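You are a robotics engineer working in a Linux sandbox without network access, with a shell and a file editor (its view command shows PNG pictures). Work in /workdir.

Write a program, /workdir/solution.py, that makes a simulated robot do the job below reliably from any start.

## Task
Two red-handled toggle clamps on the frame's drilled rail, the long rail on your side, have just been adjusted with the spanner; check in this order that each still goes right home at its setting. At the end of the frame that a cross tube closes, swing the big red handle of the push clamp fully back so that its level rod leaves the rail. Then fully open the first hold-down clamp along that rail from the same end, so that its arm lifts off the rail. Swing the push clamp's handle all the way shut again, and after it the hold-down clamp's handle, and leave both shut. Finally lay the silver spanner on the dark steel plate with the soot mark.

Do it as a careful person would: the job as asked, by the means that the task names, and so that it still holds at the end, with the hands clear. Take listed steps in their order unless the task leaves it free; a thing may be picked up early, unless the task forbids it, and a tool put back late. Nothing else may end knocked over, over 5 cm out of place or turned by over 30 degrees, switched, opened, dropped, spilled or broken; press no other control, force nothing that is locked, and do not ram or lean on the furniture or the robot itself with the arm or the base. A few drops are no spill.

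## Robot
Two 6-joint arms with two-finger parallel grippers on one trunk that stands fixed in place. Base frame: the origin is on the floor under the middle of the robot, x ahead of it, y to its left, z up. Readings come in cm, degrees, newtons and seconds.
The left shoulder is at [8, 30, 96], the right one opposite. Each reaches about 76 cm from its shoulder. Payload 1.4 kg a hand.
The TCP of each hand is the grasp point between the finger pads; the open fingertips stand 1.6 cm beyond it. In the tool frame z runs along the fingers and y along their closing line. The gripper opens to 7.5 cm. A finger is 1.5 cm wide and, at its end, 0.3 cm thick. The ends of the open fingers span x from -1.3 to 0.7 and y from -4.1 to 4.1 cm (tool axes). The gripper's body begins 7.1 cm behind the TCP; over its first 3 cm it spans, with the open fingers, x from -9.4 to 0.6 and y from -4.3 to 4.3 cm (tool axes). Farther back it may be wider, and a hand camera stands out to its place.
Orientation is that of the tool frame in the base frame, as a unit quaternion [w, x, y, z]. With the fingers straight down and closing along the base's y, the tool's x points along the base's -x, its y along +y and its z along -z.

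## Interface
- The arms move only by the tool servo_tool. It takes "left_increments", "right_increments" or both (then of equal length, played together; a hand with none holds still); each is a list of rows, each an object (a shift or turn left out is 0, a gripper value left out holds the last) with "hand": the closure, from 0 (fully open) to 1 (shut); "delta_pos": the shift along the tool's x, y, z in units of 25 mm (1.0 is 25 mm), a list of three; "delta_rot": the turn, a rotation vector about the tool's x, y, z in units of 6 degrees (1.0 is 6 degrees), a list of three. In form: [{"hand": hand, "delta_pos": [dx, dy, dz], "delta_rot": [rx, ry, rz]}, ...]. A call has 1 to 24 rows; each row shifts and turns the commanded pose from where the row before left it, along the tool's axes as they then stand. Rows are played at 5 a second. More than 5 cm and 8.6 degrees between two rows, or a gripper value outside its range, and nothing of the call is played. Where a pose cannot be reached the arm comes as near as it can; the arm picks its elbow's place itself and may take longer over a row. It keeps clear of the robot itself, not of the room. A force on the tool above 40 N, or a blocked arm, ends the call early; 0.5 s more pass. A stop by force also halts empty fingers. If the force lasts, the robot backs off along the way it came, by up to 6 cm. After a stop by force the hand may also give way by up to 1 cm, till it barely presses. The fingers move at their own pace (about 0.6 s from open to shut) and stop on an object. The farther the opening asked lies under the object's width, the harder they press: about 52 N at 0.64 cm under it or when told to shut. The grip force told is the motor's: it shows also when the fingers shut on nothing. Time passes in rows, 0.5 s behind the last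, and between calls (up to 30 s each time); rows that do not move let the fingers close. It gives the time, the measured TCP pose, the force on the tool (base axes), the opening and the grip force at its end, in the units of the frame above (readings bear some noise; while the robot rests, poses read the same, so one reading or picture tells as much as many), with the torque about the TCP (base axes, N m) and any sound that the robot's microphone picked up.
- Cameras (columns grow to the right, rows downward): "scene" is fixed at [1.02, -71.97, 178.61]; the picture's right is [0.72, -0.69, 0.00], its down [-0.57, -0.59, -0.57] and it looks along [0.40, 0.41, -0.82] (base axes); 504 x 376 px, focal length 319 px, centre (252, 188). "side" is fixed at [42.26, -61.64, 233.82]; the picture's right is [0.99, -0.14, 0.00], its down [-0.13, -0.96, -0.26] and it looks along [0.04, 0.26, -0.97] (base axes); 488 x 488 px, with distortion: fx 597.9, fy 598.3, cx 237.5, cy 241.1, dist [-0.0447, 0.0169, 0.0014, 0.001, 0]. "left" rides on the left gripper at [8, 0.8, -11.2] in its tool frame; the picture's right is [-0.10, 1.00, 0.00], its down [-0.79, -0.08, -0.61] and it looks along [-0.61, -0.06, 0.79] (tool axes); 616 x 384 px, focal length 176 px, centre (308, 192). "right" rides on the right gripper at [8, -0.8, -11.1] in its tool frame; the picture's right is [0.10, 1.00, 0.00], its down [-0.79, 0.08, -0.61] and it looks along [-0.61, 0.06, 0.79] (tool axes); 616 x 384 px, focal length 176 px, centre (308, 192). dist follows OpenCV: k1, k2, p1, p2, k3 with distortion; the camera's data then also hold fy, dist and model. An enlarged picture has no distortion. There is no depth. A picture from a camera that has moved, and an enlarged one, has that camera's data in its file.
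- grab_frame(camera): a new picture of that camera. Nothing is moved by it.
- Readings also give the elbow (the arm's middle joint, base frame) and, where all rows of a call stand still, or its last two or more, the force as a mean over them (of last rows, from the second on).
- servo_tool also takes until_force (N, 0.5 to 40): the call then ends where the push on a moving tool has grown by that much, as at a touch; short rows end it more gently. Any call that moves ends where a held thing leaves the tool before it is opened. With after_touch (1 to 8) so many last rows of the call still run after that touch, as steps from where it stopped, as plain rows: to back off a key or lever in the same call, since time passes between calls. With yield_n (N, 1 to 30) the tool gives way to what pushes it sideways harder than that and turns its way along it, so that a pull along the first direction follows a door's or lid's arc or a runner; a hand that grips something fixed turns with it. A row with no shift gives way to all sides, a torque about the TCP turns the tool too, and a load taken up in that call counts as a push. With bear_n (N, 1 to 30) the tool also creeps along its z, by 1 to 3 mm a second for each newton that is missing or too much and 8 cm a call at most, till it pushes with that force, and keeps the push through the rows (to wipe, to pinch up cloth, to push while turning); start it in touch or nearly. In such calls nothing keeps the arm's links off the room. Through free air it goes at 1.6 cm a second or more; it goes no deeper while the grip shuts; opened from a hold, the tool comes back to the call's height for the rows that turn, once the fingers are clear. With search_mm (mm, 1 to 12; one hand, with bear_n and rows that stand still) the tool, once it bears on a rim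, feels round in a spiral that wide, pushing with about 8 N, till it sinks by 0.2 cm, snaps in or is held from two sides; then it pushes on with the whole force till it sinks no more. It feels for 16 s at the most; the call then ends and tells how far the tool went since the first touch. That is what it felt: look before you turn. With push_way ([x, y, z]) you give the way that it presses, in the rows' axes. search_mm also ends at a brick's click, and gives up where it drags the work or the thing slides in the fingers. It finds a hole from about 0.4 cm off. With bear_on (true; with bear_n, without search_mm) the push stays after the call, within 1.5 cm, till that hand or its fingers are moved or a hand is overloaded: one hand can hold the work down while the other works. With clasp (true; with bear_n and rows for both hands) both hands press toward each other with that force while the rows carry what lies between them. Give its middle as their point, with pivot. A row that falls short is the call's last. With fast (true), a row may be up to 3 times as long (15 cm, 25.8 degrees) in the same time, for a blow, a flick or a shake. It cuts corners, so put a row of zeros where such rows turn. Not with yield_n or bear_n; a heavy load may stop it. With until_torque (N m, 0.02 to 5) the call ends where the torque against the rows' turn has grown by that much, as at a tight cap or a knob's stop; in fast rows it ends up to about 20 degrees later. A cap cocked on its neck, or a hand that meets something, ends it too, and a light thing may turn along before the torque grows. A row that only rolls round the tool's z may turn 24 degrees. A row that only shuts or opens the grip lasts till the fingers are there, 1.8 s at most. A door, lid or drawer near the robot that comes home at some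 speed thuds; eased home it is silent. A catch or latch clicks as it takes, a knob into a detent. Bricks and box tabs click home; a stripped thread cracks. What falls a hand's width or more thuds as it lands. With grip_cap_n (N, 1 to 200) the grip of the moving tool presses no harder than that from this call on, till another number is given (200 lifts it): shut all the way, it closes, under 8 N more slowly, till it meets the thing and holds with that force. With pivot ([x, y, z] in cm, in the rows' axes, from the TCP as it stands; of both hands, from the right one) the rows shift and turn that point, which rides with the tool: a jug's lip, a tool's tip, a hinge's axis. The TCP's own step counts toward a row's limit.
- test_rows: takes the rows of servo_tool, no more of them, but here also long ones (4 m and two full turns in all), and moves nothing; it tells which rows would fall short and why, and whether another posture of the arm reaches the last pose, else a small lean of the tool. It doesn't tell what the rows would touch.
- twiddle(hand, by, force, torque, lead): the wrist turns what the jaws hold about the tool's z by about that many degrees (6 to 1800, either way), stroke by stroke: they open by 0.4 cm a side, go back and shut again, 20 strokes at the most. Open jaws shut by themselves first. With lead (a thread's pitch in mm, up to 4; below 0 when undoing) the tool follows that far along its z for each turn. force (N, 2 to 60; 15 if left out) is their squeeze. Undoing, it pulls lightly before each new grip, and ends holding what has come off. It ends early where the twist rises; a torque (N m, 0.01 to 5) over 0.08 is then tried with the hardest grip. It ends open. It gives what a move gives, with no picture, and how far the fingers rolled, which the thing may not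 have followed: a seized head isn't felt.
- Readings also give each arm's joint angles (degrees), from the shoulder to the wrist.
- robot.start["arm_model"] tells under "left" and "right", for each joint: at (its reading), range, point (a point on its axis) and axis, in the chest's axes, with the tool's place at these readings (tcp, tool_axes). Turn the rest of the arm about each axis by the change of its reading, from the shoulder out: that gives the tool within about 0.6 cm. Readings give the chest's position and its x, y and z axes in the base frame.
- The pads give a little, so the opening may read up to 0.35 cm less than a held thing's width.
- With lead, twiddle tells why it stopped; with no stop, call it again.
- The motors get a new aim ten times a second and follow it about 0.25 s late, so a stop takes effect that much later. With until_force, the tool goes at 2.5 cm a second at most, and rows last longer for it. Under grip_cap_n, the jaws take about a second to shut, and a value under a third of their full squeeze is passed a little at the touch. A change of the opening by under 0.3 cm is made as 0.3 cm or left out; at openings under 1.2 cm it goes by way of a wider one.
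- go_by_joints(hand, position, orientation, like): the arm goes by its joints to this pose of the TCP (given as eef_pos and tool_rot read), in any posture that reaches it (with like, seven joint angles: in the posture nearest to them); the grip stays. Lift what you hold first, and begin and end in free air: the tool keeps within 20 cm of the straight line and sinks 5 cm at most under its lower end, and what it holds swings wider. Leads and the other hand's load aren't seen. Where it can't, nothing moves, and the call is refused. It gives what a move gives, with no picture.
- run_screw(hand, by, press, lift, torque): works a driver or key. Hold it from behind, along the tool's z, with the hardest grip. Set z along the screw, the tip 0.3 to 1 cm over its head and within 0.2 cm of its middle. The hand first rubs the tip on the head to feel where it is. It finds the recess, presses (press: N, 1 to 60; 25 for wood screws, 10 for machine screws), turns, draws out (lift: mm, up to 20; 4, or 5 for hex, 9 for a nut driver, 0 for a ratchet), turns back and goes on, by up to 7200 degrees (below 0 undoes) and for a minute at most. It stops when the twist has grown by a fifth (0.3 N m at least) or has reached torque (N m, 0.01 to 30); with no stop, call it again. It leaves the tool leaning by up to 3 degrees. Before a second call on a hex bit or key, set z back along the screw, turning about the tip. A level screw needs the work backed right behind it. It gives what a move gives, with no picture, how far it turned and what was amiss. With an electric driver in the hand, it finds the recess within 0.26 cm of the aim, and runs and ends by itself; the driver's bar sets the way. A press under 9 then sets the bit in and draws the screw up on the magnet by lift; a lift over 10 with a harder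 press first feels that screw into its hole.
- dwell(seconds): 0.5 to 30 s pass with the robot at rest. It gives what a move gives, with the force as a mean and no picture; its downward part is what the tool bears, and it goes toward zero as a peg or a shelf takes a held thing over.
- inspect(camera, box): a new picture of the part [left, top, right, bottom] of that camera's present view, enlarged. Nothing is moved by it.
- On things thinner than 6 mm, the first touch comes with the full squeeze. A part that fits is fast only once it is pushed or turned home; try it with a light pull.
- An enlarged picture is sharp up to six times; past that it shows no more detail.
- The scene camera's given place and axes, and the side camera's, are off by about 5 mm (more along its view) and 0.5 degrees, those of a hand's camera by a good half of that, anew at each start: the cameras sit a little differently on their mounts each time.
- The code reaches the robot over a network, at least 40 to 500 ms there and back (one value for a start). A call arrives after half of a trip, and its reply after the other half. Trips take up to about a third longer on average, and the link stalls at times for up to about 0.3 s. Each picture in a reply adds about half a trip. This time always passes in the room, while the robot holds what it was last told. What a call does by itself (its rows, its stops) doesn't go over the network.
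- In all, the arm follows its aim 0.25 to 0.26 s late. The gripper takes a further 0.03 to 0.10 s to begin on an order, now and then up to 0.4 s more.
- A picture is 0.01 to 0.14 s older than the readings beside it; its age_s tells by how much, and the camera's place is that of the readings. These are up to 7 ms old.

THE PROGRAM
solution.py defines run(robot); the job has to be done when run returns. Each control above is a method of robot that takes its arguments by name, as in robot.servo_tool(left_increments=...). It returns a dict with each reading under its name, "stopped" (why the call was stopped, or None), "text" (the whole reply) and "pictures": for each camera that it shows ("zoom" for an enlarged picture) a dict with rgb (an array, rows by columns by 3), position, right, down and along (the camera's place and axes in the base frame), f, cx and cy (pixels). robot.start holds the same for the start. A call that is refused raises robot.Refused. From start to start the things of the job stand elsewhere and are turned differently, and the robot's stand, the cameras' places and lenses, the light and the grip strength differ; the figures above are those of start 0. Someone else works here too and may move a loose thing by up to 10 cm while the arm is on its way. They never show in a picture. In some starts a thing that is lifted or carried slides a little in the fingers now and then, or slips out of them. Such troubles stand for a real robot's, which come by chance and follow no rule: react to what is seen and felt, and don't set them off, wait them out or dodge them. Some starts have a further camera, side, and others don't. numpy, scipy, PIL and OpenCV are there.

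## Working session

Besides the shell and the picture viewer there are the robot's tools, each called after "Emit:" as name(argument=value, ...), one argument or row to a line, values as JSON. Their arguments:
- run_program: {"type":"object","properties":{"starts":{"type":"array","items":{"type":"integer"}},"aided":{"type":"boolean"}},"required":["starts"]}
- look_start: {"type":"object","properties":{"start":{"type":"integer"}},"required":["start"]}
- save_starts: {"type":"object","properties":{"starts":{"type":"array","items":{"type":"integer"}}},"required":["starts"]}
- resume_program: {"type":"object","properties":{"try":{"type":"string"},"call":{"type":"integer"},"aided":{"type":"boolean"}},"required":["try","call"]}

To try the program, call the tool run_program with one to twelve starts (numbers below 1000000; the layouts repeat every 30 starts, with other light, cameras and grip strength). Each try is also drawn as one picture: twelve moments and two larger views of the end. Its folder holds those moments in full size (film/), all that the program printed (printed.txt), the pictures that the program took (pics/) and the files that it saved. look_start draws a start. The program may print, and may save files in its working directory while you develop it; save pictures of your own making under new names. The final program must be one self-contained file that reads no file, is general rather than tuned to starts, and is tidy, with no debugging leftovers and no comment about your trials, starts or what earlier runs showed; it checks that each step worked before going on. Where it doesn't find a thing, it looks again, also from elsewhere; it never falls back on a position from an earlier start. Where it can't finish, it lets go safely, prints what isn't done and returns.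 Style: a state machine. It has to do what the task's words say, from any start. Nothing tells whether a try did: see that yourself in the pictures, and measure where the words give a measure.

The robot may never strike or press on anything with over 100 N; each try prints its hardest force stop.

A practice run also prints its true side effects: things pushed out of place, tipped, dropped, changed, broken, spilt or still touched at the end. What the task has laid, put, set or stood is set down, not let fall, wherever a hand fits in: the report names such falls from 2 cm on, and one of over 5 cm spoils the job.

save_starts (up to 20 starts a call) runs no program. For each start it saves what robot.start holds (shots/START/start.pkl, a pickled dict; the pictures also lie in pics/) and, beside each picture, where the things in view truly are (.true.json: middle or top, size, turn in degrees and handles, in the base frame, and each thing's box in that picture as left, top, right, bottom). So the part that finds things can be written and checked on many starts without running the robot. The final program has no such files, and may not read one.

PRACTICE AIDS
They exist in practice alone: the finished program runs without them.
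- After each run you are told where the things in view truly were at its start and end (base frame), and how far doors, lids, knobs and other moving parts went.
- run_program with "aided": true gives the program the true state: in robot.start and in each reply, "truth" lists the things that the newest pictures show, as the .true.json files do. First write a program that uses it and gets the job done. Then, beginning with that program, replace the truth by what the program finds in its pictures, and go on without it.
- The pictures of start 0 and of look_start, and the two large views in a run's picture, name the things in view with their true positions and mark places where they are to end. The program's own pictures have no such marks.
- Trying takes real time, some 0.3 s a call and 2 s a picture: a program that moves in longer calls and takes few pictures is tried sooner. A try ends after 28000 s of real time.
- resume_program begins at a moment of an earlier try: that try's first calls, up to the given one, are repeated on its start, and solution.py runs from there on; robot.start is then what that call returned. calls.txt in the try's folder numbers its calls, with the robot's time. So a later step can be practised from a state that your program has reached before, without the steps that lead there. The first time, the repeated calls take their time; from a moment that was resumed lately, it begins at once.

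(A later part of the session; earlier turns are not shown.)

```bash
cd /workdir/dev; cat src/00_about.py src/10_geometry.py src/15_errors.py src/20_cell.py src/30_view.py src/32_fit.py src/40_bench.py
```

```text
"""Checks two toggle clamps of a welding jig, then lays the spanner on the sooty plate.

The jig is found by its red grips, which also serve to calibrate the cameras and the arms. Each handle
is led along its arc till it stands, and its angle is then measured in a picture. The spanner and the
plate are found by their outlines. Job, at the end, is the state machine that runs it all.
"""
from collections import Counter, defaultdict
from contextlib import suppress
from dataclasses import dataclass, replace
from enum import Enum
from itertools import compress, permutations, product

import cv2
import numpy as np
from scipy.linalg import block_diag
from scipy.spatial.transform import Rotation

# ---------------------------------------------------------------------------------------------
# Geometry. Lengths are in cm and angles in degrees; a pose is a 4 x 4 matrix or an array of them.
# ---------------------------------------------------------------------------------------------

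X, Y, Z = 0, 1, 2


def about(axis, deg):
    """Rotation matrices about a coordinate axis."""
    a = np.radians(np.asarray(deg, float))
    i, j = (axis + 1) % 3, (axis + 2) % 3
    m = np.zeros(a.shape + (3, 3))
    m[..., axis, axis] = 1
    m[..., i, i] = m[..., j, j] = np.cos(a)
    m[..., j, i], m[..., i, j] = np.sin(a), -np.sin(a)
    return m


def pose_of(place=(0, 0, 0), axes=np.eye(3)):
    place = np.asarray(place, float)
    pose = np.zeros(np.broadcast_shapes(place.shape[:-1], axes.shape[:-2]) + (4, 4))
    pose[..., :3, :3], pose[..., :3, 3], pose[..., 3, 3] = axes, place, 1
    return pose


def shift(x=0.0, y=0.0, z=0.0):
    return pose_of(np.stack(np.broadcast_arrays(x, y, z), -1))


def turn(axis, deg):
    return pose_of(axes=about(axis, deg))


def origin(pose):
    return pose[..., :3, 3]


def carry(pose, points):
    """Points given in the frame of a pose, in the frame around it."""
    return points @ np.swapaxes(pose[..., :3, :3], -1, -2) + pose[..., None, :3, 3]


def spin(vector):
    return Rotation.from_rotvec(vector, degrees=True).as_matrix()


def spin_vector(axes):
    return Rotation.from_matrix(axes).as_rotvec(degrees=True)


def gap(pose, base):
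    """Shift and rotation vector, in the outer axes, that lead from base to pose."""
    return np.r_[origin(pose) - origin(base), spin_vector(pose[:3, :3] @ base[:3, :3].T)]


def nudged(pose, step):
    return pose_of(origin(pose) + step[:3], spin(step[3:]) @ pose[..., :3, :3])


def motion(step):
    return pose_of(step[:3], spin(step[3:6]))


def bearing(vector):
    return np.degrees(np.arctan2(vector[..., 1], vector[..., 0]))


def wrap(deg):
    return (np.asarray(deg) + 180) % 360 - 180


def norm(vectors):
    return np.linalg.norm(vectors, axis=-1)


class Setback(Exception):
    """A step did not work out and may be tried again."""


# ---------------------------------------------------------------------------------------------
# The welding jig, in its own frame: the origin is on the floor under the push clamp's hinge,
# x points at the drilled rail and y along it, away from the closed end.
# ---------------------------------------------------------------------------------------------

@dataclass(frozen=True, eq=False)
class Clamp:
    """A toggle clamp's handle. Its red grip runs along x of root; sections are (distance, width, height).

    It is hard to move below the angle stiff; elsewhere force (N) at pinch_at on the grip is enough.
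    """
    name: str
    hinge: tuple
    root: np.ndarray
    sections: tuple
    sense: int
    travel: float
    stiff: float
    pinch_at: float
    force: float
    facing: float = 0.0

    def grip(self, angle):
        """Pose of the grip's root when the handle is opened by that angle."""
        return pose_of(self.hinge, about(Z, self.facing) @ about(Y, self.sense * np.asarray(angle))) @ self.root

    def vertices(self, angle):
        octagon = [(a * y, b * z) for y, z in ((0.5, 0.36), (0.38, 0.5)) for a, b in product((-1, 1), repeat=2)]
        return carry(self.grip(angle), np.array([(x, y * w, z * h) for x, w, h in self.sections for y, z in octagon]))

    def balls(self, angle):
        line = np.linspace(self.hinge, origin(self.grip(angle) @ shift(self.sections[-1][0] - 1.2)), 8)
        return np.c_[line, np.full(len(line), 1.2)]


PUSH = Clamp('push clamp', (0, 0, 90.2), shift(6.33, 0, 4.42) @ turn(Y, -33.5),
             ((0, 1.2, 1.82), (3.6, 1.2, 2.22), (7.15, 1.15, 2.02), (7.6, 1.1, 1.36), (7.75, 0.7, 0.85)),
             sense=-1, travel=115, stiff=0, pinch_at=5.2, force=11)
HOLD = Clamp('hold-down clamp', (10.9, 28.0, 95.6), shift(-2.22, 0, 0.61) @ turn(Y, 180),
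             ((0, 1.4, 0.72), (1.6, 1.77, 0.85), (3.5, 1.63, 0.8), (3.82, 1.4, 0.78), (4.1, 0.74, 0.6)),
             sense=1, travel=62, stiff=7, pinch_at=2.8, force=8)
CLAMPS = (PUSH, HOLD,
          replace(PUSH, name='far push clamp', hinge=(0, 52.4, 90.2)),
          replace(HOLD, name='far hold-down clamp', hinge=(10.9, 78.2, 95.6)),
          replace(HOLD, name='end tube clamp', hinge=(29.8, 8.6, 95.6), facing=-90),
          replace(HOLD, name='cross tube clamp', hinge=(30.4, 60.7, 95.6), facing=-90),
          replace(HOLD, name='plain rail clamp', hinge=(50.6, 27.9, 95.6), facing=180))

BENCH = 76.0
BENCH_EDGE = -12.5
SIDE_BENCH, SIDE_BENCH_REACH = (-13, -24), (37, 15)
RED = 0.17

# Room that the arms keep out of, as lower and upper corners.
JIG_BOXES = np.array([
    [(16.9, -11, 0), (60, 150, 95)],            # rails, tubes and end stops
    [(26, -2, 0), (60, 150, 99.5)],             # clamps beyond the drilled rail
    *[[(-0.7, y - 2.3, 0), (17, y + 2.3, 92.5)] for y in (0, 52.4)],      # push clamps' bodies
    *[[(9.7, y - 2.2, 0), (20.3, y + 2.2, 94)] for y in (28, 78.2)],      # hold-down clamps' bases
    *[[(13, y - 1, 0), (20.3, y + 1, 103.5)] for y in (28, 78.2)],        # their arms, raised or not
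    [(-70, -90, 0), (-10, -36.3, 80.5)],        # tools at the back of the side bench
    [(-16.3, -52, 0), (-10, -33.2, 82.5)],      # mallet's head
    [(-50, -25, 0), (-41, -16, 83)],            # tape measure
    [(-70, -36, 0), (-43, -26, 97.5)],          # spray bottles
    [(-70, -26, 0), (-51, -15, 97.5)],
])
UNKNOWN_BOXES = np.array([[(40, -200, 0), (300, 200, 103.5)]])
ROBOT_BOXES = np.array([
    [(-8, -44, 77.5), (15.3, 44, 85.5)],        # chest
    [(-5, -4, 0), (3, 4, 200)],                 # mast
    *[[(1, y - 5, 80), (12, y + 5, 100)] for y in (-30, 30)],             # shoulders
])


def box_distance(points, boxes):
    beyond = np.maximum(boxes[:, 0] - points[..., None, :], points[..., None, :] - boxes[:, 1])
    return (norm(np.maximum(beyond, 0)) + np.minimum(beyond.max(-1), 0)).min(-1)


def ball_distance(points, balls):
    return (norm(points[..., None, :] - balls[..., None, :, :3]) - balls[..., None, :, 3]).min(-1)


# ---------------------------------------------------------------------------------------------
# Seeing the clamps
# ---------------------------------------------------------------------------------------------

class View:
    """A picture and its camera's pose. A hand camera's view also holds the arm's joint readings."""

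    def __init__(self, name, picture, joints=None):
        self.name, self.joints = name, joints
        self.rgb = np.asarray(picture['rgb'], np.float32)
        self.given = pose_of(picture['position'], np.array([picture[k] for k in ('right', 'down', 'along')]).T)
        self.pose = self.given
        self.f = picture['f']
        self.centre = np.array([picture['cx'], picture['cy']]) - 0.5
        self.size = np.array(self.rgb.shape[1::-1])
        r, g, b = cv2.split(cv2.GaussianBlur(self.rgb, (0, 0), 0.6))
        self.red = (r - np.maximum(g, b) - np.abs(g - b)) / (r + 25)

    def lens(self, points):
        """Pixels of points in the camera's frame."""
        return self.centre + self.f * points[..., :2] / np.maximum(points[..., 2:], 1e-3)

    def project(self, points):
        return self.lens(carry(np.linalg.inv(self.pose), points))

    def holds(self, pixels):
        return ((pixels > 1) & (pixels < self.size - 2)).all(-1)

    def shows(self, pixels):
        """Which pixels lie in the picture and beside the gripper."""
        return self.holds(pixels) & ((self.joints is None) | beside_gripper((pixels - self.centre) / self.f))

    def at_height(self, pixels, z):
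        """Where the rays through those pixels that look down meet a level plane."""
        rays = np.c_[(pixels - self.centre) / self.f, np.ones(len(pixels))] @ self.pose[:3, :3].T
        rays = rays[rays[:, 2] < 0]
        return origin(self.pose) + rays * ((z - origin(self.pose)[2]) / rays[:, 2:])

    def red_spots(self):
        _, _, stats, centres = cv2.connectedComponentsWithStats((self.red > RED).astype(np.uint8))
        areas = stats[1:, cv2.CC_STAT_AREA]
        return centres[1:][[i for i in np.argsort(-areas)[:24] if areas[i] >= 6]]


def beside_gripper(slopes):
    """Whether a hand camera's rays (right and down, over along) pass the wedge that the gripper fills."""
    return np.abs(slopes[..., 0]) > np.minimum(2 * slopes[..., 1] + 0.65, 0.8)


def sample(image, pixels):
    return cv2.remap(image, np.clip(pixels, -9, 9999).astype(np.float32), None, cv2.INTER_LINEAR,
                     borderMode=cv2.BORDER_REPLICATE)


def silhouette(pixels, count=48):
    """Evenly spaced points round a convex body, as blends of its vertices, and their outward normals."""
    ring = cv2.convexHull(pixels.astype(np.float32), returnPoints=False)[:, 0]
    sides = pixels[np.roll(ring, -1)] - pixels[ring]
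    run = np.r_[0, np.cumsum(norm(sides))]
    share, side = np.modf(np.interp((np.arange(count) + 0.5) / count * run[-1], run, np.arange(len(run))))
    side = side.astype(int)
    blend = np.zeros((count, len(pixels)))
    blend[np.arange(count), ring[side]] = 1 - share
    blend[np.arange(count), np.roll(ring, -1)[side]] += share
    return blend, sides[side, ::-1] * [1, -1] / norm(sides[side])[:, None]


def red_edges(view, pixels, normals, reach):
    """How far along each normal the nearest edge from red to not red lies; inf where there is none."""
    steps = np.linspace(-reach, reach, 41)
    profile = sample(view.red, pixels[:, None] + steps[:, None] * normals[:, None])
    profile = profile - np.clip(0.5 * profile.max(1, keepdims=True), RED, 0.3)
    falls = (profile[:, :-1] > 0) & (profile[:, 1:] <= 0)
    places = steps[:-1] + (steps[1] - steps[0]) * profile[:, :-1] / np.maximum(-np.diff(profile), 1e-6)
    places = np.where(falls, places, np.inf)
    return places[np.arange(len(places)), np.abs(places).argmin(1)]


def match_outline(view, outline, normals, leaps, tolerance):
    """Finds a grip's outline where expected or a leap away: offsets along the normals, and their weights."""
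    size = np.sqrt(cv2.contourArea(outline.astype(np.float32)))
    found = []
    for leap in np.r_[[[0, 0]], leaps]:
        offsets = red_edges(view, outline + leap, normals, 2 + 0.3 * size)
        weights = np.exp(-(offsets / (0.7 + tolerance * size)) ** 2)
        found.append((np.where(weights > 0, offsets, 0) + normals @ leap, weights))
    return max(found, key=lambda match: match[1].sum())


@dataclass
class Fit:
    """How the jig (shift and turn in the camera's frame) and one handle's angle differ from what was expected."""
    change: np.ndarray
    covariance: np.ndarray
    matches: dict


def fit_grips(views, sight, covariance, angles, target):
    """Lays the grips' outlines on those in one camera's views, the nearest first.

    sight is the jig's expected pose in the camera's frame; the target's handle may turn as well.
    """
    def vertices(clamp, change):
        return carry(motion(change) @ sight, clamp.vertices(angles[clamp] + change[6] * (clamp is target)))

    change, prior, terms = np.zeros(7), np.linalg.inv(covariance), {}
    spots = {view: view.red_spots() for view in views}
    for sweep, clamp in product(range(5), sorted(angles, key=lambda clamp: norm(vertices(clamp, change)).min())):
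        points = np.array([vertices(clamp, change + step) for step in 0.01 * np.eye(8, 7, -1)])
        for view in views:
            terms.pop((clamp, view), None)
            pixels = view.lens(points)
            if (view.holds if clamp is target else view.shows)(pixels[0]).mean() < 0.6 or points[0, :, 2].min() < 3:
                continue
            blend, normals = silhouette(pixels[0])
            outline, flow = blend @ pixels[0], blend @ (pixels[1:] - pixels[0]) / 0.01
            drift = flow.mean(1)
            scatter = drift.T @ np.linalg.solve(prior + sum(term[0] for term in terms.values()), drift) + np.eye(2)
            leaps = spots[view] - outline.mean(0)
            likely = (leaps @ np.linalg.inv(scatter) * leaps).sum(1) < (16 if sweep < 2 else 0)
            offsets, weights = match_outline(view, outline, normals, leaps[likely], 0.15 if sweep < 2 else 0.05)
            noise = np.hypot(0.5, 0.04 * view.f / points[0, :, 2].mean())
            slopes = (flow * normals).sum(-1)
            weighted = slopes * weights * np.clip(4 * weights.mean() - 1.4, 0, 1) / (8 * noise ** 2)
            terms[clamp, view] = weighted @ slopes.T, weighted @ (offsets + change @ slopes), weights.mean()
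        covariance = np.linalg.inv(prior + sum(term[0] for term in terms.values()))
        change = covariance @ sum((term[1] for term in terms.values()), np.zeros(7))
    matches = {clamp: max(terms.get((clamp, view), (0, 0, 0))[2] for view in views) for clamp in angles}
    return Fit(change, covariance, matches)


def read_angle(view, sight, covariance, clamp):
    """A handle's angle, its variance and how well the grip's outline matches there."""
    def match(angle):
        pixels = view.lens(carry(sight, clamp.vertices(angle)))
        blend, normals = silhouette(pixels)
        return match_outline(view, blend @ pixels, normals, np.zeros((0, 2)), 0.15)[1].sum()

    guess = max(np.arange(0, clamp.travel + 2, 2), key=match)
    fit = fit_grips([view], sight, block_diag(covariance, 25), {clamp: guess}, clamp)
    return guess + fit.change[6], fit.covariance[6, 6], fit.matches[clamp]


class Calibration:
    """Kalman filter for the jig's place, how each camera sits on its mount and the joints' offsets."""

    def __init__(self, jig, cameras, models):
        spreads = {'jig': (4, 4, 8)}
        spreads.update({name: (0.5, 0.5, 1.0, 0.5, 0.5, 0.5) for name in cameras})
        spreads.update({side: (0.3, 0.3, 0.6, 0.3, 0.3, 0.3, 1, 1, 1, 3, 3, 3.5) for side in models})
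        ends = np.cumsum([len(spread) for spread in spreads.values()])
        self.slots = {name: slice(end - len(spreads[name]), end) for name, end in zip(spreads, ends)}
        self.state = np.r_[origin(jig)[:2], bearing(jig[:3, X]), np.zeros(ends[-1] - 3)]
        self.covariance = np.diag(np.concatenate(list(spreads.values())) ** 2)
        self.models = models

    def jig(self, step=0):
        x, y, yaw = (self.state + step)[self.slots['jig']]
        return shift(x, y) @ turn(Z, yaw)

    def offsets(self, side):
        return self.state[self.slots[side]][6:]

    def camera(self, view, step=0):
        errors = (self.state + step)[self.slots[view.name]]
        pose = view.given @ motion(errors)
        if view.joints is None:
            return pose
        true, read = self.models[view.name].forward(np.array([view.joints + errors[6:], view.joints]))
        return true @ np.linalg.inv(read) @ pose

    def expect(self, view):
        """The jig's pose in the view's camera frame, its covariance and how it changes with the state."""
        sight, *moved = [np.linalg.inv(self.camera(view, step)) @ self.jig(step)
                         for step in 0.01 * np.eye(len(self.state) + 1, len(self.state), -1)]
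        slopes = np.array([gap(pose @ np.linalg.inv(sight), np.eye(4)) for pose in moved]).T / 0.01
        play = np.repeat((0.02, 0.01) if view.joints is None else (0.1, 0.2), 3)
        return sight, slopes @ self.covariance @ slopes.T + np.diag(play ** 2), slopes

    def observe(self, views, angles, least, target=None):
        """Learns from one camera's views, if their grips match well enough; tells how well each matches."""
        sight, covariance, slopes = self.expect(views[0])
        fit = fit_grips(views, sight, block_diag(covariance, 1 if angles.get(target) else 0.01), angles, target)
        change = fit.change[:6]
        if sum(fit.matches.values()) < least or change @ np.linalg.solve(covariance, change) > 40:
            return dict.fromkeys(angles, 0)
        gain = self.covariance @ slopes.T @ np.linalg.inv(covariance)
        self.state = self.state + gain @ change
        self.covariance = self.covariance - gain @ (covariance - fit.covariance[:6, :6]) @ gain.T
        return fit.matches


def guess_jig(view):
    """Poses of the jig that put two red spots on the two clamps' grips, those that explain most spots first."""
    grips = np.array([clamp.vertices(0).mean(0) for clamp in CLAMPS])
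    spots = view.at_height(view.red_spots(), grips[:, 2].mean())
    spots = spots[norm(spots[:, :2]) < 160]
    slack = 2.5 if view.joints is None else 6
    guesses = []
    for first, second in permutations(spots, 2):
        jig = turn(Z, bearing(second - first) - bearing(grips[1] - grips[0]))
        jig = shift(*((first + second) / 2 - carry(jig, grips[:2]).mean(0))[:2]) @ jig
        misses = norm(carry(jig, grips)[:, None] - spots).min(1)
        if misses[0] < slack and origin(np.linalg.inv(jig))[0] < 0:
            guesses.append((np.minimum(misses, 2.5 * slack).sum(), jig))
    return [jig for _, jig in sorted(guesses, key=lambda guess: guess[0])[:3]]


# ---------------------------------------------------------------------------------------------
# Seeing the spanner and the plate. Places and directions in a top view are complex numbers.
# ---------------------------------------------------------------------------------------------

SCALE = 5  # pixels to a cm in a top view
GOOD_MATCH = 0.5


def line(start, end, weight):
    """Rows of place, direction and weight along a straight edge."""
    places = np.linspace(start, end, int(abs(end - start) * SCALE))
    return np.c_[places, np.gradient(places), np.full(len(places), weight / len(places))]


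def arc(centre, radius, first, last, weight):
    spokes = radius * np.exp(1j * np.radians(np.linspace(first, last, 40)))
    return np.c_[centre + spokes, 1j * spokes, np.full(len(spokes), weight / len(spokes))]


def rectangle(length, width, weight):
    corners = (length * np.array([1, -1, -1, 1]) + 1j * width * np.array([1, 1, -1, -1])) / 2
    return np.concatenate([line(a, b, weight * abs(b - a) / (2 * length + 2 * width))
                           for a, b in zip(corners, np.roll(corners, -1))])


@dataclass(frozen=True, eq=False)
class Shape:
    """A flat steel thing: its edges, where it is bluer or less blue than the bench, and where it is plain grey."""
    name: str
    edges: np.ndarray
    blue: np.ndarray
    grey: np.ndarray


SPANNER = Shape('spanner',
                edges=np.concatenate([arc(-9.3, 1.37, 40, 320, 0.2), arc(-9.3, 0.93, 0, 351, 0.22),
                                      arc(9.1, 1.9, 60, 300, 0.2),
                                      *[line(-7.8 + 0.8 * side, 4.5 + 0.8 * side, 0.15) for side in (1j, -1j)],
                                      *[line(4.5 + 0.85 * side, 7.2 + 1.1 * side, 0.04) for side in (1j, -1j)]]),
                blue=np.concatenate([line(-7 + side, 6 + side, weight)
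                                     for side, weight in ((0j, 0.1), (2j, -0.05), (-2j, -0.05))]),
                grey=rectangle(12, 0.8, 0.5))
PLATE = Shape('plate', edges=rectangle(15, 9, 0.5), blue=np.r_[rectangle(13.4, 7.4, 0.5), rectangle(16.6, 10.6, -0.5)],
              grey=rectangle(13.4, 7.4, 0.2))


def patch(middle, reach):
    """Nine points that span the bench round a pose."""
    return carry(middle, np.array(list(product((-1, 0, 1), (-1, 0, 1), (0,)))) * [*reach, 0])


def stencil(places, values):
    reach = 12 * SCALE
    pixels = np.round(places * SCALE) + reach * (1 + 1j)
    image = np.zeros((2 * reach + 1, 2 * reach + 1), np.float32)
    np.add.at(image, (pixels.imag.astype(int), pixels.real.astype(int)), values)
    return image


def top_view(view, middle, reach):
    """Maps round a pose: the edges' doubled directions, what is bluer than the bench, what is coloured or black."""
    x, y = np.meshgrid(*(np.arange(-side * SCALE, side * SCALE + 1) / SCALE for side in reach))
    pixels = view.project(carry(middle, np.dstack([x, y, np.full_like(x, 0.5)])))
    seen = cv2.erode(view.holds(pixels).astype(np.uint8), np.ones((5, 5))) > 0
    colours = np.log(cv2.GaussianBlur(sample(view.rgb, pixels), (0, 0), 0.8) + 20)
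    slope_y, slope_x = np.gradient(colours, axis=(0, 1))
    edges = ((slope_x + 1j * slope_y) ** 2).mean(-1)
    edges /= np.abs(edges) + 0.025 ** 2
    light = colours[..., 0] >= np.percentile(colours[..., 0], 60)
    red, green, blue = np.moveaxis(colours - np.median(colours[light], 0), -1, 0)
    unlike_steel = np.maximum((red - blue - 0.2) / 0.15, (-green - 0.8) / 0.3)
    maps = np.dstack([edges.real, edges.imag, np.clip((blue - red) / 0.12, 0, 1), -np.clip(unlike_steel, 0, 1)])
    return (maps * seen[..., None]).astype(np.float32)


def find_shape(view, shape, middle, reach, yaws=range(0, 360, 3)):
    """The score and pose of the shape's best match within reach (along x and y) of a pose on the bench."""
    maps = top_view(view, middle, np.add(reach, 12))
    places, ways, weights = shape.edges.T
    found = []
    for yaw in yaws:
        turned = np.exp(1j * np.radians(yaw))
        across = -weights * (turned * ways / np.abs(ways)) ** 2
        pattern = np.dstack([stencil(turned * places, across.real), stencil(turned * places, across.imag),
                             *[stencil(turned * area[:, 0], area[:, 2].real) for area in (shape.blue, shape.grey)]])
        _, score, _, pixel = cv2.minMaxLoc(cv2.matchTemplate(maps, pattern, cv2.TM_CCORR))
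        found.append((score, middle @ shift(*np.divide(pixel, SCALE) - reach) @ turn(Z, yaw)))
    return max(found, key=lambda match: match[0])
```

```bash
cd /workdir/dev; cat src/50_kinematics.py src/52_room.py src/54_arm.py src/60_strokes.py
```

```text
# ---------------------------------------------------------------------------------------------
# The arms
# ---------------------------------------------------------------------------------------------

# Balls (x, y, z, radius) that cover each link, in its own frame.
UPPER_ARM = np.array([(0, 0, 13, 4.5), (0, 0, 20, 4.5), (0, 0, 26.4, 5)])
FOREARM = np.array([(-5, 0, 4, 4.5), (-6, 0, 9, 3.7), (-6, 0, 14, 3.5), (-6, 0, 19, 3.5), (-6, 0, 24.5, 4)])
WRIST = np.array([(0, 0, 7.4, 3.7), (-6.5, 0, 7.4, 3.7)])
PALM = np.array([(-4.4, 0, -12.5, 3.3), (3.5, 0, -12.4, 1.3), (8.7, 0, -12.3, 2.2),
                 *[(x, y, -7.5, 2.7) for x in (-8, -2) for y in (-3.6, 0, 3.6)]])
FINGERS = np.array([(x, side * y, z, r) for side in (-1, 1)
                    for x, y, z, r in ((-0.3, 2.3, 0.7, 1.0), (-1.1, 2.6, -1.5, 1.7), (-5, 3, -3.6, 1.7))])
STIFFNESS = np.array([80, 80, 80, 10, 10, 10])  # N m per radian
LEAST_BEND = 8


class Kinematics:
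    """Closed-form model of one arm: a yaw joint, three pitch joints, wrist yaw and roll.

    offsets are the true joint angles less their readings.
    """

    def __init__(self, start, side):
        model = start['arm_model'][side]
        at, axes, points, ranges = (np.delete(np.array(model[k], float), 2, 0)
                                    for k in ('at', 'axis', 'point', 'range'))
        chest = np.array(start['chest position'])
        points, tcp = points + chest, np.array(model['tcp']) + chest
        mirror = np.sign(axes[0][2])
        sign, zero = np.array([mirror, 1, 1, 1, mirror, mirror]), np.array([0, 0, 0, 0, 90, 0])
        frames = self.frames((at - zero) * sign)
        self.base = points[0]
        self.links = [frames[i].T @ (points[i + 1] - points[i]) * [i < 3, 0, 1] for i in range(4)]
        self.links.append(frames[5].T @ (tcp - points[3] - frames[3] @ self.links[3]))
        self.ranges = np.sort((ranges.T - zero) * sign, axis=0) + [[1], [-1]]
        self.ranges[0, 2] = LEAST_BEND - np.degrees(np.arctan2(self.links[2][0], self.links[2][2]))
        self.offsets = np.zeros(6)

    def limited(self, q):
        return np.clip(q, *self.ranges + self.offsets)

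    @staticmethod
    def frames(q):
        out, frame = [], np.eye(3)
        for i, axis in enumerate((Z, Y, Y, Y, X, Z)):
            frame = frame @ about(axis, q[..., i])
            out.append(frame)
        return out

    def chain(self, q):
        """Places of the shoulder, elbow, wrist pitch joint, wrist centre and TCP, and the links' axes."""
        frames, places, place = self.frames(q), [], self.base
        for frame, link in zip(frames[:4] + frames[5:], self.links):
            place = place + frame @ link
            places.append(place)
        return places, frames

    def forward(self, q):
        places, frames = self.chain(q)
        return pose_of(places[-1], frames[-1])

    def inverse(self, pose):
        """Elbow-up joint angles of poses, and how many degrees they stay inside the joints' ranges."""
        shoulder, upper, fore, wrist, hand = self.links
        centre = origin(pose) - pose[..., :3, :3] @ hand - self.base
        yaw = bearing(centre)
        local = about(Z, -yaw) @ pose[..., :3, :3]
        pitch = np.arctan2(local[..., 0, 2], local[..., 2, 2])
        side = -np.arcsin(np.clip(local[..., 1, 2], -1, 1))
        roll = np.arctan2(local[..., 1, 0], local[..., 1, 1])
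        out = norm(centre[..., :2]) - shoulder[0] - wrist[2] * np.sin(pitch)
        up = centre[..., 2] - shoulder[2] - wrist[2] * np.cos(pitch)
        a, b, span = norm(upper), norm(fore), np.hypot(out, up)
        bend = np.arccos(np.clip((span ** 2 - a * a - b * b) / (2 * a * b), -1, 1))
        lean = np.arctan2(out, up) - np.arctan2(b * np.sin(bend), a + b * np.cos(bend))
        first = lean - np.arctan2(upper[0], upper[2])
        second = lean + bend - np.arctan2(fore[0], fore[2]) - first
        q = wrap(np.degrees(np.stack([np.radians(yaw), first, second, pitch - first - second, side, roll], -1)))
        room = np.minimum(q - self.offsets - self.ranges[0], self.ranges[1] + self.offsets - q).min(-1)
        return q, room - 10 * np.maximum(span - a - b, 0)

    def pushing(self, pose, force):
        """The pose to command so that the soft joints exert that force (N) while the tool is at pose."""
        q = self.inverse(pose)[0]
        places, frames = self.chain(q)
        axes = np.array([frame[:, axis] for frame, axis in zip(frames, (Z, Y, Y, Y, X, Z))])
        levers = (places[4] - [self.base, *places[:4], places[3]]) / 100
        return self.forward(self.limited(q + np.degrees(np.cross(axes, levers) @ force / STIFFNESS)))

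    def balls(self, q):
        """The balls of the upper arm, forearm, wrist, palm and fingers, in that order."""
        places, frames = self.chain(q)
        parts = (UPPER_ARM, 0, 1), (FOREARM, 1, 2), (WRIST, 2, 3), (PALM, 4, 5), (FINGERS, 4, 5)
        centres = np.concatenate([carry(pose_of(places[i], frames[k]), part[:, :3]) for part, i, k in parts], -2)
        radii = np.concatenate([part[:, 3:] for part, _, _ in parts])
        return np.concatenate([centres, np.broadcast_to(radii, centres.shape[:-1] + (1,))], -1)


class Room:
    """What one arm has to keep clear of. Till the jig is found, that is everything ahead that is as low as it."""

    def __init__(self, model, jig, balls):
        self.model, self.jig, self.balls = model, jig, balls

    def distance(self, points):
        """From the jig and from what stands on the bench."""
        if self.jig is None:
            return box_distance(points, UNKNOWN_BOXES)
        return box_distance(carry(np.linalg.inv(self.jig), points), JIG_BOXES)

    def clearance(self, q, touching=False):
        """The arm's least distance from anything; touching lets the fingers meet the bench and the handles."""
        balls = self.model.balls(q)
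        inner, outer = balls[..., :len(UPPER_ARM) + 3, :], balls[..., len(UPPER_ARM) + 2:, :]
        points, hand = outer[..., :3], slice(-len(PALM) - len(FINGERS), None)
        free = np.minimum(points[..., 2] - BENCH, ball_distance(points, self.balls))
        if touching:
            free[..., -len(FINGERS):] = np.inf
        free[..., hand] = np.minimum(free[..., hand], ball_distance(points[..., hand, :], inner))
        free = np.minimum(free, np.minimum(self.distance(points), box_distance(points, ROBOT_BOXES)))
        wrist = balls[..., len(UPPER_ARM) + len(FOREARM), :3] - self.model.base
        from_yaw_axis = (wrist * about(Z, q[..., 0])[..., X]).sum(-1)
        return np.minimum((free - outer[..., 3]).min(-1), from_yaw_axis - 4)

    def strain(self, poses, touching=False, spare=3):
        """0 for poses with joint range and clearance to spare, 1 or more for those that can't be taken."""
        q, room = self.model.inverse(poses)
        strain = np.clip(1 - room / 16, 0, 9) ** 2
        near = room > -5
        strain[near] += np.clip(1 - self.clearance(q[near], touching) / spare, 0, 9) ** 2
        return strain

    def route(self, start, goal):
        """Joint angles along the clearest short way: straight, or with the arm raised or drawn in on the way."""
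        lifts = np.array([(0, -shoulder, elbow, 0, 0, 0) for shoulder, elbow in
                          ((0, 0), (10, 0), (25, 0), (45, 0), (30, 30), (60, 50), (0, -20), (10, -45))])
        ends = self.clearance(np.array([start, goal]))
        wanted = np.interp(np.arange(40), [0, 4, 35, 39], np.minimum([ends[0], 5, 5, ends[1]], 5))
        best = None
        for first, last in product(start + lifts, goal + lifts):
            corners = self.model.limited(np.array([start, first, last, goal]))
            corners[1:3, 2] = np.maximum(corners[1:3, 2], 35)
            run = np.r_[0, np.cumsum(np.abs(np.diff(corners, axis=0)).max(1) + 1e-6)]
            way = np.stack([np.interp(np.linspace(0, run[-1], 40), run, joint) for joint in corners.T], -1)
            lack = np.maximum(wanted - self.clearance(way), 0).max()
            if best is None or lack + run[-1] / 200 < best[0]:
                best = lack + run[-1] / 200, corners, way
        _, corners, way = best
        if self.clearance(way).min() < min(0.5, ends.min() - 0.5):
            raise Setback('no free way for the arm')
        return np.concatenate([np.linspace(a, b, int(np.abs(b - a).max() / 4) + 2)[1:]
                               for a, b in zip(corners, corners[1:])])


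class Arm:
    """Moves one arm. Poses are true ones, but for commanded, which is in terms of the readings."""

    def __init__(self, robot, side):
        self.robot, self.side = robot, side
        self.model = Kinematics(robot.start, side)
        self.outward = np.sign(self.model.base[1])
        self.commanded = self.read(robot.start)
        self.first_view = View(side, robot.start['pictures'][side], self.joints)
        self.camera = np.linalg.inv(self.commanded) @ self.first_view.given

    def read(self, reply):
        quaternion = np.roll(reply[f'{self.side}_tool_rot'], -1)
        pose = pose_of(reply[f'{self.side}_eef_pos'], Rotation.from_quat(quaternion).as_matrix())
        self.joints, self.opening = self.model.inverse(pose)[0], reply[f'{self.side}_grip_width']
        return pose

    @property
    def q(self):
        return self.joints + self.model.offsets

    @property
    def pose(self):
        return self.model.forward(self.q)

    @property
    def aim(self):
        return self.model.forward(self.model.inverse(self.commanded)[0] + self.model.offsets)

    def servo(self, rows, **options):
        reply = self.robot.servo_tool(**{f'{self.side}_increments': rows}, **options)
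        pose = self.read(reply)
        cut_short = 'out of reach' in reply['text']
        if not reply['stopped'] and not cut_short:
            return True
        self.commanded = pose
        if not reply['stopped']:
            # Only a stop makes the commanded pose the measured one; here it has to be asked for.
            with suppress(self.robot.Refused):
                self.read(self.robot.go_by_joints(hand=self.side, position=reply[f'{self.side}_eef_pos'],
                                                  orientation=reply[f'{self.side}_tool_rot'],
                                                  like=reply[f'{self.side}_joint angles']))
        return False

    def play(self, poses, pace=4.5):
        """Commands the poses one after another, at most pace cm a row; tells whether all rows ran."""
        rows, trail = [], [self.commanded]
        for q in self.model.limited(self.model.inverse(np.array(poses))[0]):
            step = gap(self.model.forward(q - self.model.offsets), trail[-1])
            count = int(max(norm(step[:3]) / pace, norm(step[3:]) / min(4 * pace, 8))) + 1
            for _ in range(count):
                inward = trail[-1][:3, :3].T / count
                rows.append({'delta_pos': (inward @ step[:3] / 2.5).tolist(),
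                             'delta_rot': (inward @ step[3:] / 6).tolist()})
                trail.append(nudged(trail[-1], step / count))
        for first in range(0, len(rows), 24):
            if not self.servo(rows[first:first + 24]):
                return False
            self.commanded = trail[min(first + 24, len(rows))]
        return True

    def move(self, poses, pace=4.5):
        if not self.play(poses, pace):
            raise Setback(f'the {self.side} arm was stopped on its way')

    def settle(self, pose, within=0.2):
        """Goes straight to a pose nearby, and makes up for what friction and sag leave undone."""
        for attempt in range(5):
            miss = gap(pose, self.pose)
            aim = nudged(self.aim, miss * (0.8 if attempt else 1))
            if norm(miss[:3]) < within and norm(miss[3:]) < 10 * within or norm(origin(aim - pose)) > 2:
                return
            self.move([aim], pace=1.2)

    def touch_down(self, pose):
        """Lowers the tool onto the surface expected at the pose, till the soft arm no longer follows its aim."""
        self.settle(shift(z=1.5) @ pose, within=0.3)
        heights = []
        while len(heights) < 14 and self.play([shift(z=-0.4) @ self.aim]):
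            heights.append(self.pose[2, 3] - pose[2, 3])
            landed = len(heights) > 3 and heights[-4] - 0.35 < heights[-1] < 0.7
            if landed or heights[-1] < -1.5 or self.pose[2, 3] - self.aim[2, 3] > 1.3:
                self.move([shift(z=0.4) @ self.aim])
                return

    def set_fingers(self, opening, force=200):
        if not any(self.servo([{'hand': 1 - opening / 7.5}, {}, {}], grip_cap_n=force) for _ in range(3)):
            raise Setback(f'the {self.side} fingers were stopped')

    def relax(self):
        """Takes the load off whatever the hand holds or presses on."""
        self.play([self.pose], pace=2)


# ---------------------------------------------------------------------------------------------
# Working a clamp
# ---------------------------------------------------------------------------------------------

STAND_OFF = 6.0
FINGER_PLAY = 2.6


@dataclass
class Stroke:
    """One way to hold a clamp's grip while it goes from start to end.

    With roll 0 the fingers pinch the grip's sides and may pivot on them, from the first pitch to the last.
    With roll 90 they clasp its top and underside and turn with it.
    """
    clamp: Clamp
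    start: float
    end: float
    at: float
    heading: float
    roll: float
    pitches: tuple = None

    def tool(self, angle):
        """The tool's pose in the jig's frame."""
        grip = self.clamp.grip(angle) @ shift(self.at)
        if self.roll:
            return grip @ turn(Z, self.heading) @ turn(Y, -90) @ turn(Z, self.roll)
        first, last = self.pitches
        pitch = first + (last - first) * np.clip((angle - self.start) / (self.end - self.start), 0, 1)
        return pose_of(origin(grip), about(Z, self.heading) @ about(Y, 90 + pitch))

    def kind(self):
        return self.clamp, self.end > self.start, self.heading, self.roll

    def angle_at(self, place):
        """The handle's angle that goes with a place of the TCP."""
        angles = np.arange(self.clamp.travel + 1.0)
        return angles[norm(origin(self.tool(angles)) - place).argmin()]

    def width(self):
        """The fingers' opening on the grip; it is wider where they pinch it askew."""
        _, width, height = np.max(self.clamp.sections, 0)
        return height if self.roll else width + 3.3 * np.tan(np.radians(abs(self.heading)))


def possible_strokes(clamp, start, end, stiff):
    """Strokes with how awkward each is. Only a deep, straight clasp gets a handle over its dead centre."""
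    if stiff:
        return [(Stroke(clamp, start, end, 1.4, heading, roll), abs(heading) / 60)
                for heading, roll in product((-20, -10, 0, 10, 20), (-90, 90))]
    pitches = range(0, 61, 10)
    return [(Stroke(clamp, start, end, clamp.pinch_at * lever, heading, 0, (first, last)),
             1 - lever + abs(heading) / 12 + (abs(first - 35) + abs(last - 35) + abs(first - last)) / 300)
            for lever, heading, first, last in product((1, 0.75, 0.55), (-20, -10, 0, 10, 20), pitches, pitches)
            if abs(first - last) <= abs(end - start) / 2]


def lever_over(arm, stroke, jig, force):
    """Turns the clasped grip through the clamp's stiff part while the hand pushes the same way."""
    sense = np.sign(stroke.end - stroke.start)
    offset = gap(arm.pose, jig @ stroke.tool(stroke.start))
    for share in (0.25, 0.5, 0.75, 1):
        angle = stroke.start + share * (stroke.end - stroke.start)
        pose = nudged(jig @ stroke.tool(angle), offset)
        way = origin(jig @ stroke.tool(angle + sense)) - origin(jig @ stroke.tool(angle))
        aim = arm.model.pushing(pose, min(1.5 * share, 1) * force * way / norm(way))
        if not arm.play([aim] * 3, pace=2) or arm.opening < stroke.width() / 2:
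            return


def swing(arm, stroke, jig, most):
    """Leads the held grip along its arc, pushing harder where it lags; tells whether it came to a stand."""
    sense = np.sign(stroke.end - stroke.start)
    offset = gap(arm.pose, jig @ stroke.tool(stroke.start))
    hinge = origin(jig @ pose_of(stroke.clamp.hinge)) + offset[:3]
    axis = jig[:3, Y] * stroke.clamp.sense * sense
    angle, force, step, stalls = stroke.start, 1.0, 8, 0
    for _ in range(45):
        spoke = np.cross(axis, np.cross(origin(arm.pose) - hinge, axis))
        way = np.cross(axis, spoke) / norm(spoke)
        lead = np.clip(angle + sense * step, -step, stroke.clamp.travel + step)
        pose = nudged(jig @ stroke.tool(lead), offset)
        if not arm.play([arm.model.pushing(pose, force * way)] * 2, pace=2):
            most -= 1
        now = origin(arm.pose) - hinge
        gain = np.degrees(np.arctan2(now @ way, now @ spoke / norm(spoke)))
        angle += sense * gain
        stalls = stalls + 1 if force >= most and gain < 1.5 else 0
        if stalls == 2 or sense * (angle - stroke.end) > 20 or arm.opening < stroke.width() / 2:
            break
        force = np.clip(force + 2 * (1 - gain / step), 0, most)
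    return stalls == 2
```

```bash
cd /workdir; grep -v "^ *$" runs/023_start30/printed.txt | cut -c1-220 | head -90; echo ------; grep -v "^ *$" runs/023_start51/printed.txt | cut -c1-220 | grep -E "find|cal|While" | head -40
```

```text
While finding the clamps: no pattern of red grips is in sight
While finding the clamps: no pattern of red grips is in sight
While finding the clamps: no pattern of red grips is in sight
While finding the clamps: no pattern of red grips is in sight
[58] t110 cal right [ 59.61 -32.61   0.3 ] [ 0.3  0.1  0.1  0.5 -0.2 -0.2 -1.3  0.9 -1.1 -1.6 -3.1 -2.7]
  [60] obs scene .0 .0 .0 .0 .0 .0 .0 [ 59.61 -32.61   0.3 ]
  [61] obs scene .0 .0 .0 .0 .0 .0 .0 [ 59.61 -32.61   0.3 ]
  [62] obs side .0 .0 .0 .0 .0 .0 .0 [ 59.61 -32.61   0.3 ]
  [63] obs side .0 .0 .0 .0 .0 .0 .0 [ 59.61 -32.61   0.3 ]
[63] t115 right push clamp 0.0 115 h 0 roll 0 (30, 30)
  [67] obs right .9 .0 .0 .0 .8 .6 .6 [ 59.32 -32.87  -0.18]
  [72] hold True 1.15 33.5 true -0.0
  swing 1/1.1 3/1.1 8/1.1 14/1.1 21/1.1 27/1.1 34/1.1 40/1.1 47/1.1 54/1.1 60/1.1 66/1.1 72/1.1 78/1.1 84/1.1 91/1.1 107/1.1 115/1.1 115/1.1 115/1.1 115/1.1 115/1.1 115/1.1
  [103] angle right 115.2+-0.5 m 0.95 true 115.0
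[103] t178 right hold-down clamp 0.0 18 h 0 roll -90 None
  [109] obs right .0 .9 .0 .0 .6 .0 .3 [ 59.27 -32.89  -0.2 ]
  [112] hold True 0.78 52.1 true -0.0
  lever_over 0/0.8 7/0.8 12/0.8 17/0.8
  [124] angle right 15.8+-0.8 m 0.71 true 16.6
[124] t222 right hold-down clamp 15.8 62 h 0 roll 0 (20, 20)
  [129] obs right .0 1.0 .8 .0 .9 .9 .0 [ 59.23 -32.93  -0.2 ]
  [133] hold True 1.74 30.5 true 16.6
  swing 18/1.7 19/1.7 22/1.7 31/1.7 40/1.7 48/1.7 55/1.7 62/1.7 62/1.7 62/1.7 62/1.7
  [151] angle right 60.9+-0.9 m 0.76 true 62.0
[151] t267 right push clamp 115.0 0 h 0 roll 0 (30, 30)
  [156] obs right 1.0 .9 .9 .0 .0 .7 .0 [ 59.35 -32.96  -0.36]
  [160] hold True 1.15 33.9 true 115.0
  swing 113/1.1 112/1.1 110/1.1 102/1.1 95/1.1 88/1.1 81/1.1 73/1.1 66/1.1 59/1.1 51/1.1 44/1.1 36/1.1 28/1.1 19/1.1 10/1.1 -0/1.1 -0/1.1 -0/1.1 -0/1.1 -0/1.1 -0/1.1 -0/1.1
  [190] angle right -1.0+-0.6 m 0.98 true -0.0
[190] t326 right hold-down clamp 60.9 0 h 0 roll 0 (20, 20)
  [194] obs right .4 .9 .9 .0 .9 .7 .1 [ 59.34 -32.94  -0.33]
  [199] hold True 1.74 30.8 true 61.9
  [210] stopped in row 3 (right hand): the arm was blocked (hand on something outside); the commanded pose is now the measured one []
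  [211] stopped in row 6 (right hand): the arm was blocked (hand on something outside); the commanded pose is now the measured one []
  swing 60/1.7 60/1.7 59/1.7 57/1.7 47/1.7 17/1.7 11/1.7 8/1.7 6/1.7 6/1.7 7/1.7 7/1.7
  [219] angle right 7.7+-0.6 m 0.92 true 7.0
[219] t373 right hold-down clamp 7.7 -10 h 0 roll -90 None
  [224] obs right .0 .9 .0 .0 .8 .0 .4 [ 59.35 -32.97  -0.37]
  [229] hold True 0.78 51.9 true 7.2
  lever_over 6/0.8 -0/0.8 -0/0.9 -0/1.1
  [242] angle right -0.2+-0.8 m 0.93 true -0.0
  [243] find plate scene 0.00 [  9.1 -71.6] 0 ([67.5, -46.3, 76.2], -32.0, 0)
  [244] find plate side 0.00 [  9.1 -71.6] 0 ([67.5, -46.3, 76.2], -32.0, 0)
  [248] find plate right 0.61 [  3.5 -78.2] 93 ([67.5, -46.3, 76.2], -32.0, 0)
  [252] find plate right 0.62 [  6.8 -81.2] 0 ([67.5, -46.3, 76.2], -32.0, 0)
  [254] find spanner scene 0.00 [  9.1 -71.6] 0 ([22.7, -53.3, 76.4], 79.0, 1)
  [255] find spanner side 0.00 [  9.1 -71.6] 0 ([22.7, -53.3, 76.4], 79.0, 1)
  [259] find spanner right 0.43 [ 11.5 -65.9] -162 ([22.7, -53.3, 76.4], 79.0, 1)
  [262] find spanner right 0.50 [ 13.3 -68.7] -144 ([22.7, -53.3, 76.4], 79.0, 1)
  [265] find spanner right 0.37 [ 49.3 -46.1] -171 ([22.7, -53.3, 76.4], 79.0, 1)
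  [268] find spanner right 0.71 [ 22.8 -54.1] 81 ([22.7, -53.3, 76.4], 79.0, 1)
While finding the spanner and the plate: the hand cannot bring the spanner to the plate
  [272] find plate right 0.63 [  6.6 -81.6] 0 ([67.5, -46.3, 76.2], -32.0, 0)
  [275] find spanner right 0.82 [ 23.2 -53.9] 81 ([22.7, -53.3, 76.4], 79.0, 1)
While finding the spanner and the plate: the hand cannot bring the spanner to the plate
  [278] find plate right 0.63 [  3.5 -78.4] 93 ([67.5, -46.3, 76.2], -32.0, 0)
  [281] find spanner right 0.82 [ 23.2 -53.9] 81 ([22.7, -53.3, 76.4], 79.0, 1)
While finding the spanner and the plate: the hand cannot bring the spanner to the plate
  [284] find plate right 0.62 [  6.6 -81.2] 0 ([67.5, -46.3, 76.2], -32.0, 0)
  [287] find spanner right 0.80 [ 23.2 -53.9] 81 ([22.7, -53.3, 76.4], 79.0, 1)
While finding the spanner and the plate: the hand cannot bring the spanner to the plate
  [290] find plate right 0.63 [  3.5 -78.4] 93 ([67.5, -46.3, 76.2], -32.0, 0)
  [293] find spanner right 0.82 [ 23.2 -53.9] 81 ([22.7, -53.3, 76.4], 79.0, 1)
While finding the spanner and the plate: the hand cannot bring the spanner to the plate
  [296] find plate right 0.62 [  3.5 -78. ] 93 ([67.5, -46.3, 76.2], -32.0, 0)
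  [299] find spanner right 0.80 [ 23.4 -54.1] 78 ([22.7, -53.3, 76.4], 79.0, 1)
While finding the spanner and the plate: the hand cannot bring the spanner to the plate
  [302] find plate right 0.63 [  6.6 -81.2] 0 ([67.5, -46.3, 76.2], -32.0, 0)
  [305] find spanner right 0.83 [ 23.2 -53.9] 81 ([22.7, -53.3, 76.4], 79.0, 1)
While finding the spanner and the plate: the hand cannot bring the spanner to the plate
  [308] find plate right 0.62 [  6.6 -81.6] 0 ([67.5, -46.3, 76.2], -32.0, 0)
  [311] find spanner right 0.83 [ 23.2 -53.9] 81 ([22.7, -53.3, 76.4], 79.0, 1)
While finding the spanner and the plate: the hand cannot bring the spanner to the plate
  [314] find plate right 0.63 [  3.5 -78.4] 93 ([67.5, -46.3, 76.2], -32.0, 0)
  [317] find spanner right 0.80 [ 23.4 -54.1] 78 ([22.7, -53.3, 76.4], 79.0, 1)
While finding the spanner and the plate: the hand cannot bring the spanner to the plate
Not done: laying the spanner on the plate; taking the hands away
END calls 322 time 649.8 cpu 83
------
While finding the clamps: no pattern of red grips is in sight
While finding the clamps: no pattern of red grips is in sight
[40] t72 cal right [63.76  4.03 45.22] [-0.4  0.3 -0.5 -0.5 -0.3 -0.2 -0.4  0.5  0.4  2.2 -1.9 -3. ]
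  [258] find plate scene 0.00 [ 56.1 -59. ] 45 ([73.3, -19.9, 76.2], 127.0, 0)
  [259] find plate side 0.00 [ 56.1 -59. ] 45 ([73.3, -19.9, 76.2], 127.0, 0)
  [263] find plate right 0.61 [ 60.1 -65.8] 48 ([73.3, -19.9, 76.2], 127.0, 0)
  [266] find plate right 0.63 [ 56.3 -66.8] 138 ([73.3, -19.9, 76.2], 127.0, 0)
  [267] find spanner scene 0.00 [ 56.1 -59. ] 45 ([53.9, -34.8, 76.3], -14.0, 0)
  [268] find spanner side 0.00 [ 56.1 -59. ] 45 ([53.9, -34.8, 76.3], -14.0, 0)
While finding the spanner and the plate: the right arm was stopped on its way
  [273] find plate right 0.64 [ 56.3 -66.5] 138 ([73.3, -19.9, 76.2], 127.0, 0)
  [274] find spanner scene 0.00 [ 56.1 -59. ] 45 ([53.9, -34.8, 76.3], -14.0, 0)
  [275] find spanner side 0.00 [ 56.1 -59. ] 45 ([53.9, -34.8, 76.3], -14.0, 0)
  [278] find spanner right 0.49 [ 59.4 -56. ] -135 ([53.9, -34.8, 76.3], -14.0, 0)
  [281] find spanner right 0.42 [ 61.1 -59.7] -123 ([53.9, -34.8, 76.3], -14.0, 0)
  [284] find spanner right 0.43 [ 72.2 -40. ] -138 ([53.9, -34.8, 76.3], -14.0, 0)
  [288] find spanner right 0.84 [ 52.7 -34.7] -15 ([53.9, -34.8, 76.3], -14.0, 0)
While finding the spanner and the plate: the hand cannot bring the spanner to the plate
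  [291] find plate right 0.62 [ 61.4 -65.6] 48 ([73.3, -19.9, 76.2], 127.0, 0)
  [294] find plate right 0.65 [ 57.  -66.6] 138 ([73.3, -19.9, 76.2], 127.0, 0)
  [297] find spanner right 0.86 [ 52.7 -34.7] -15 ([53.9, -34.8, 76.3], -14.0, 0)
While finding the spanner and the plate: the hand cannot bring the spanner to the plate
  [300] find plate right 0.62 [ 61.4 -65.6] 48 ([73.3, -19.9, 76.2], 127.0, 0)
  [303] find spanner right 0.84 [ 52.7 -34.7] -15 ([53.9, -34.8, 76.3], -14.0, 0)
While finding the spanner and the plate: the hand cannot bring the spanner to the plate
  [306] find plate right 0.64 [ 57.  -66.6] 138 ([73.3, -19.9, 76.2], 127.0, 0)
  [309] find spanner right 0.83 [ 52.7 -34.7] -15 ([53.9, -34.8, 76.3], -14.0, 0)
While finding the spanner and the plate: the hand cannot bring the spanner to the plate
  [312] find plate right 0.62 [ 61.4 -65.6] 48 ([73.3, -19.9, 76.2], 127.0, 0)
  [315] find spanner right 0.86 [ 52.7 -34.7] -15 ([53.9, -34.8, 76.3], -14.0, 0)
While finding the spanner and the plate: the hand cannot bring the spanner to the plate
  [318] find plate right 0.64 [ 57.  -66.6] 138 ([73.3, -19.9, 76.2], 127.0, 0)
  [321] find spanner right 0.85 [ 52.7 -34.7] -15 ([53.9, -34.8, 76.3], -14.0, 0)
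While finding the spanner and the plate: the hand cannot bring the spanner to the plate
  [324] find plate right 0.61 [ 61.4 -65.6] 48 ([73.3, -19.9, 76.2], 127.0, 0)
  [327] find spanner right 0.86 [ 52.7 -34.7] -15 ([53.9, -34.8, 76.3], -14.0, 0)
While finding the spanner and the plate: the hand cannot bring the spanner to the plate
  [330] find plate right 0.62 [ 56.9 -67.1] 138 ([73.3, -19.9, 76.2], 127.0, 0)
  [333] find spanner right 0.83 [ 52.7 -34.7] -15 ([53.9, -34.8, 76.3], -14.0, 0)
While finding the spanner and the plate: the hand cannot bring the spanner to the plate
```

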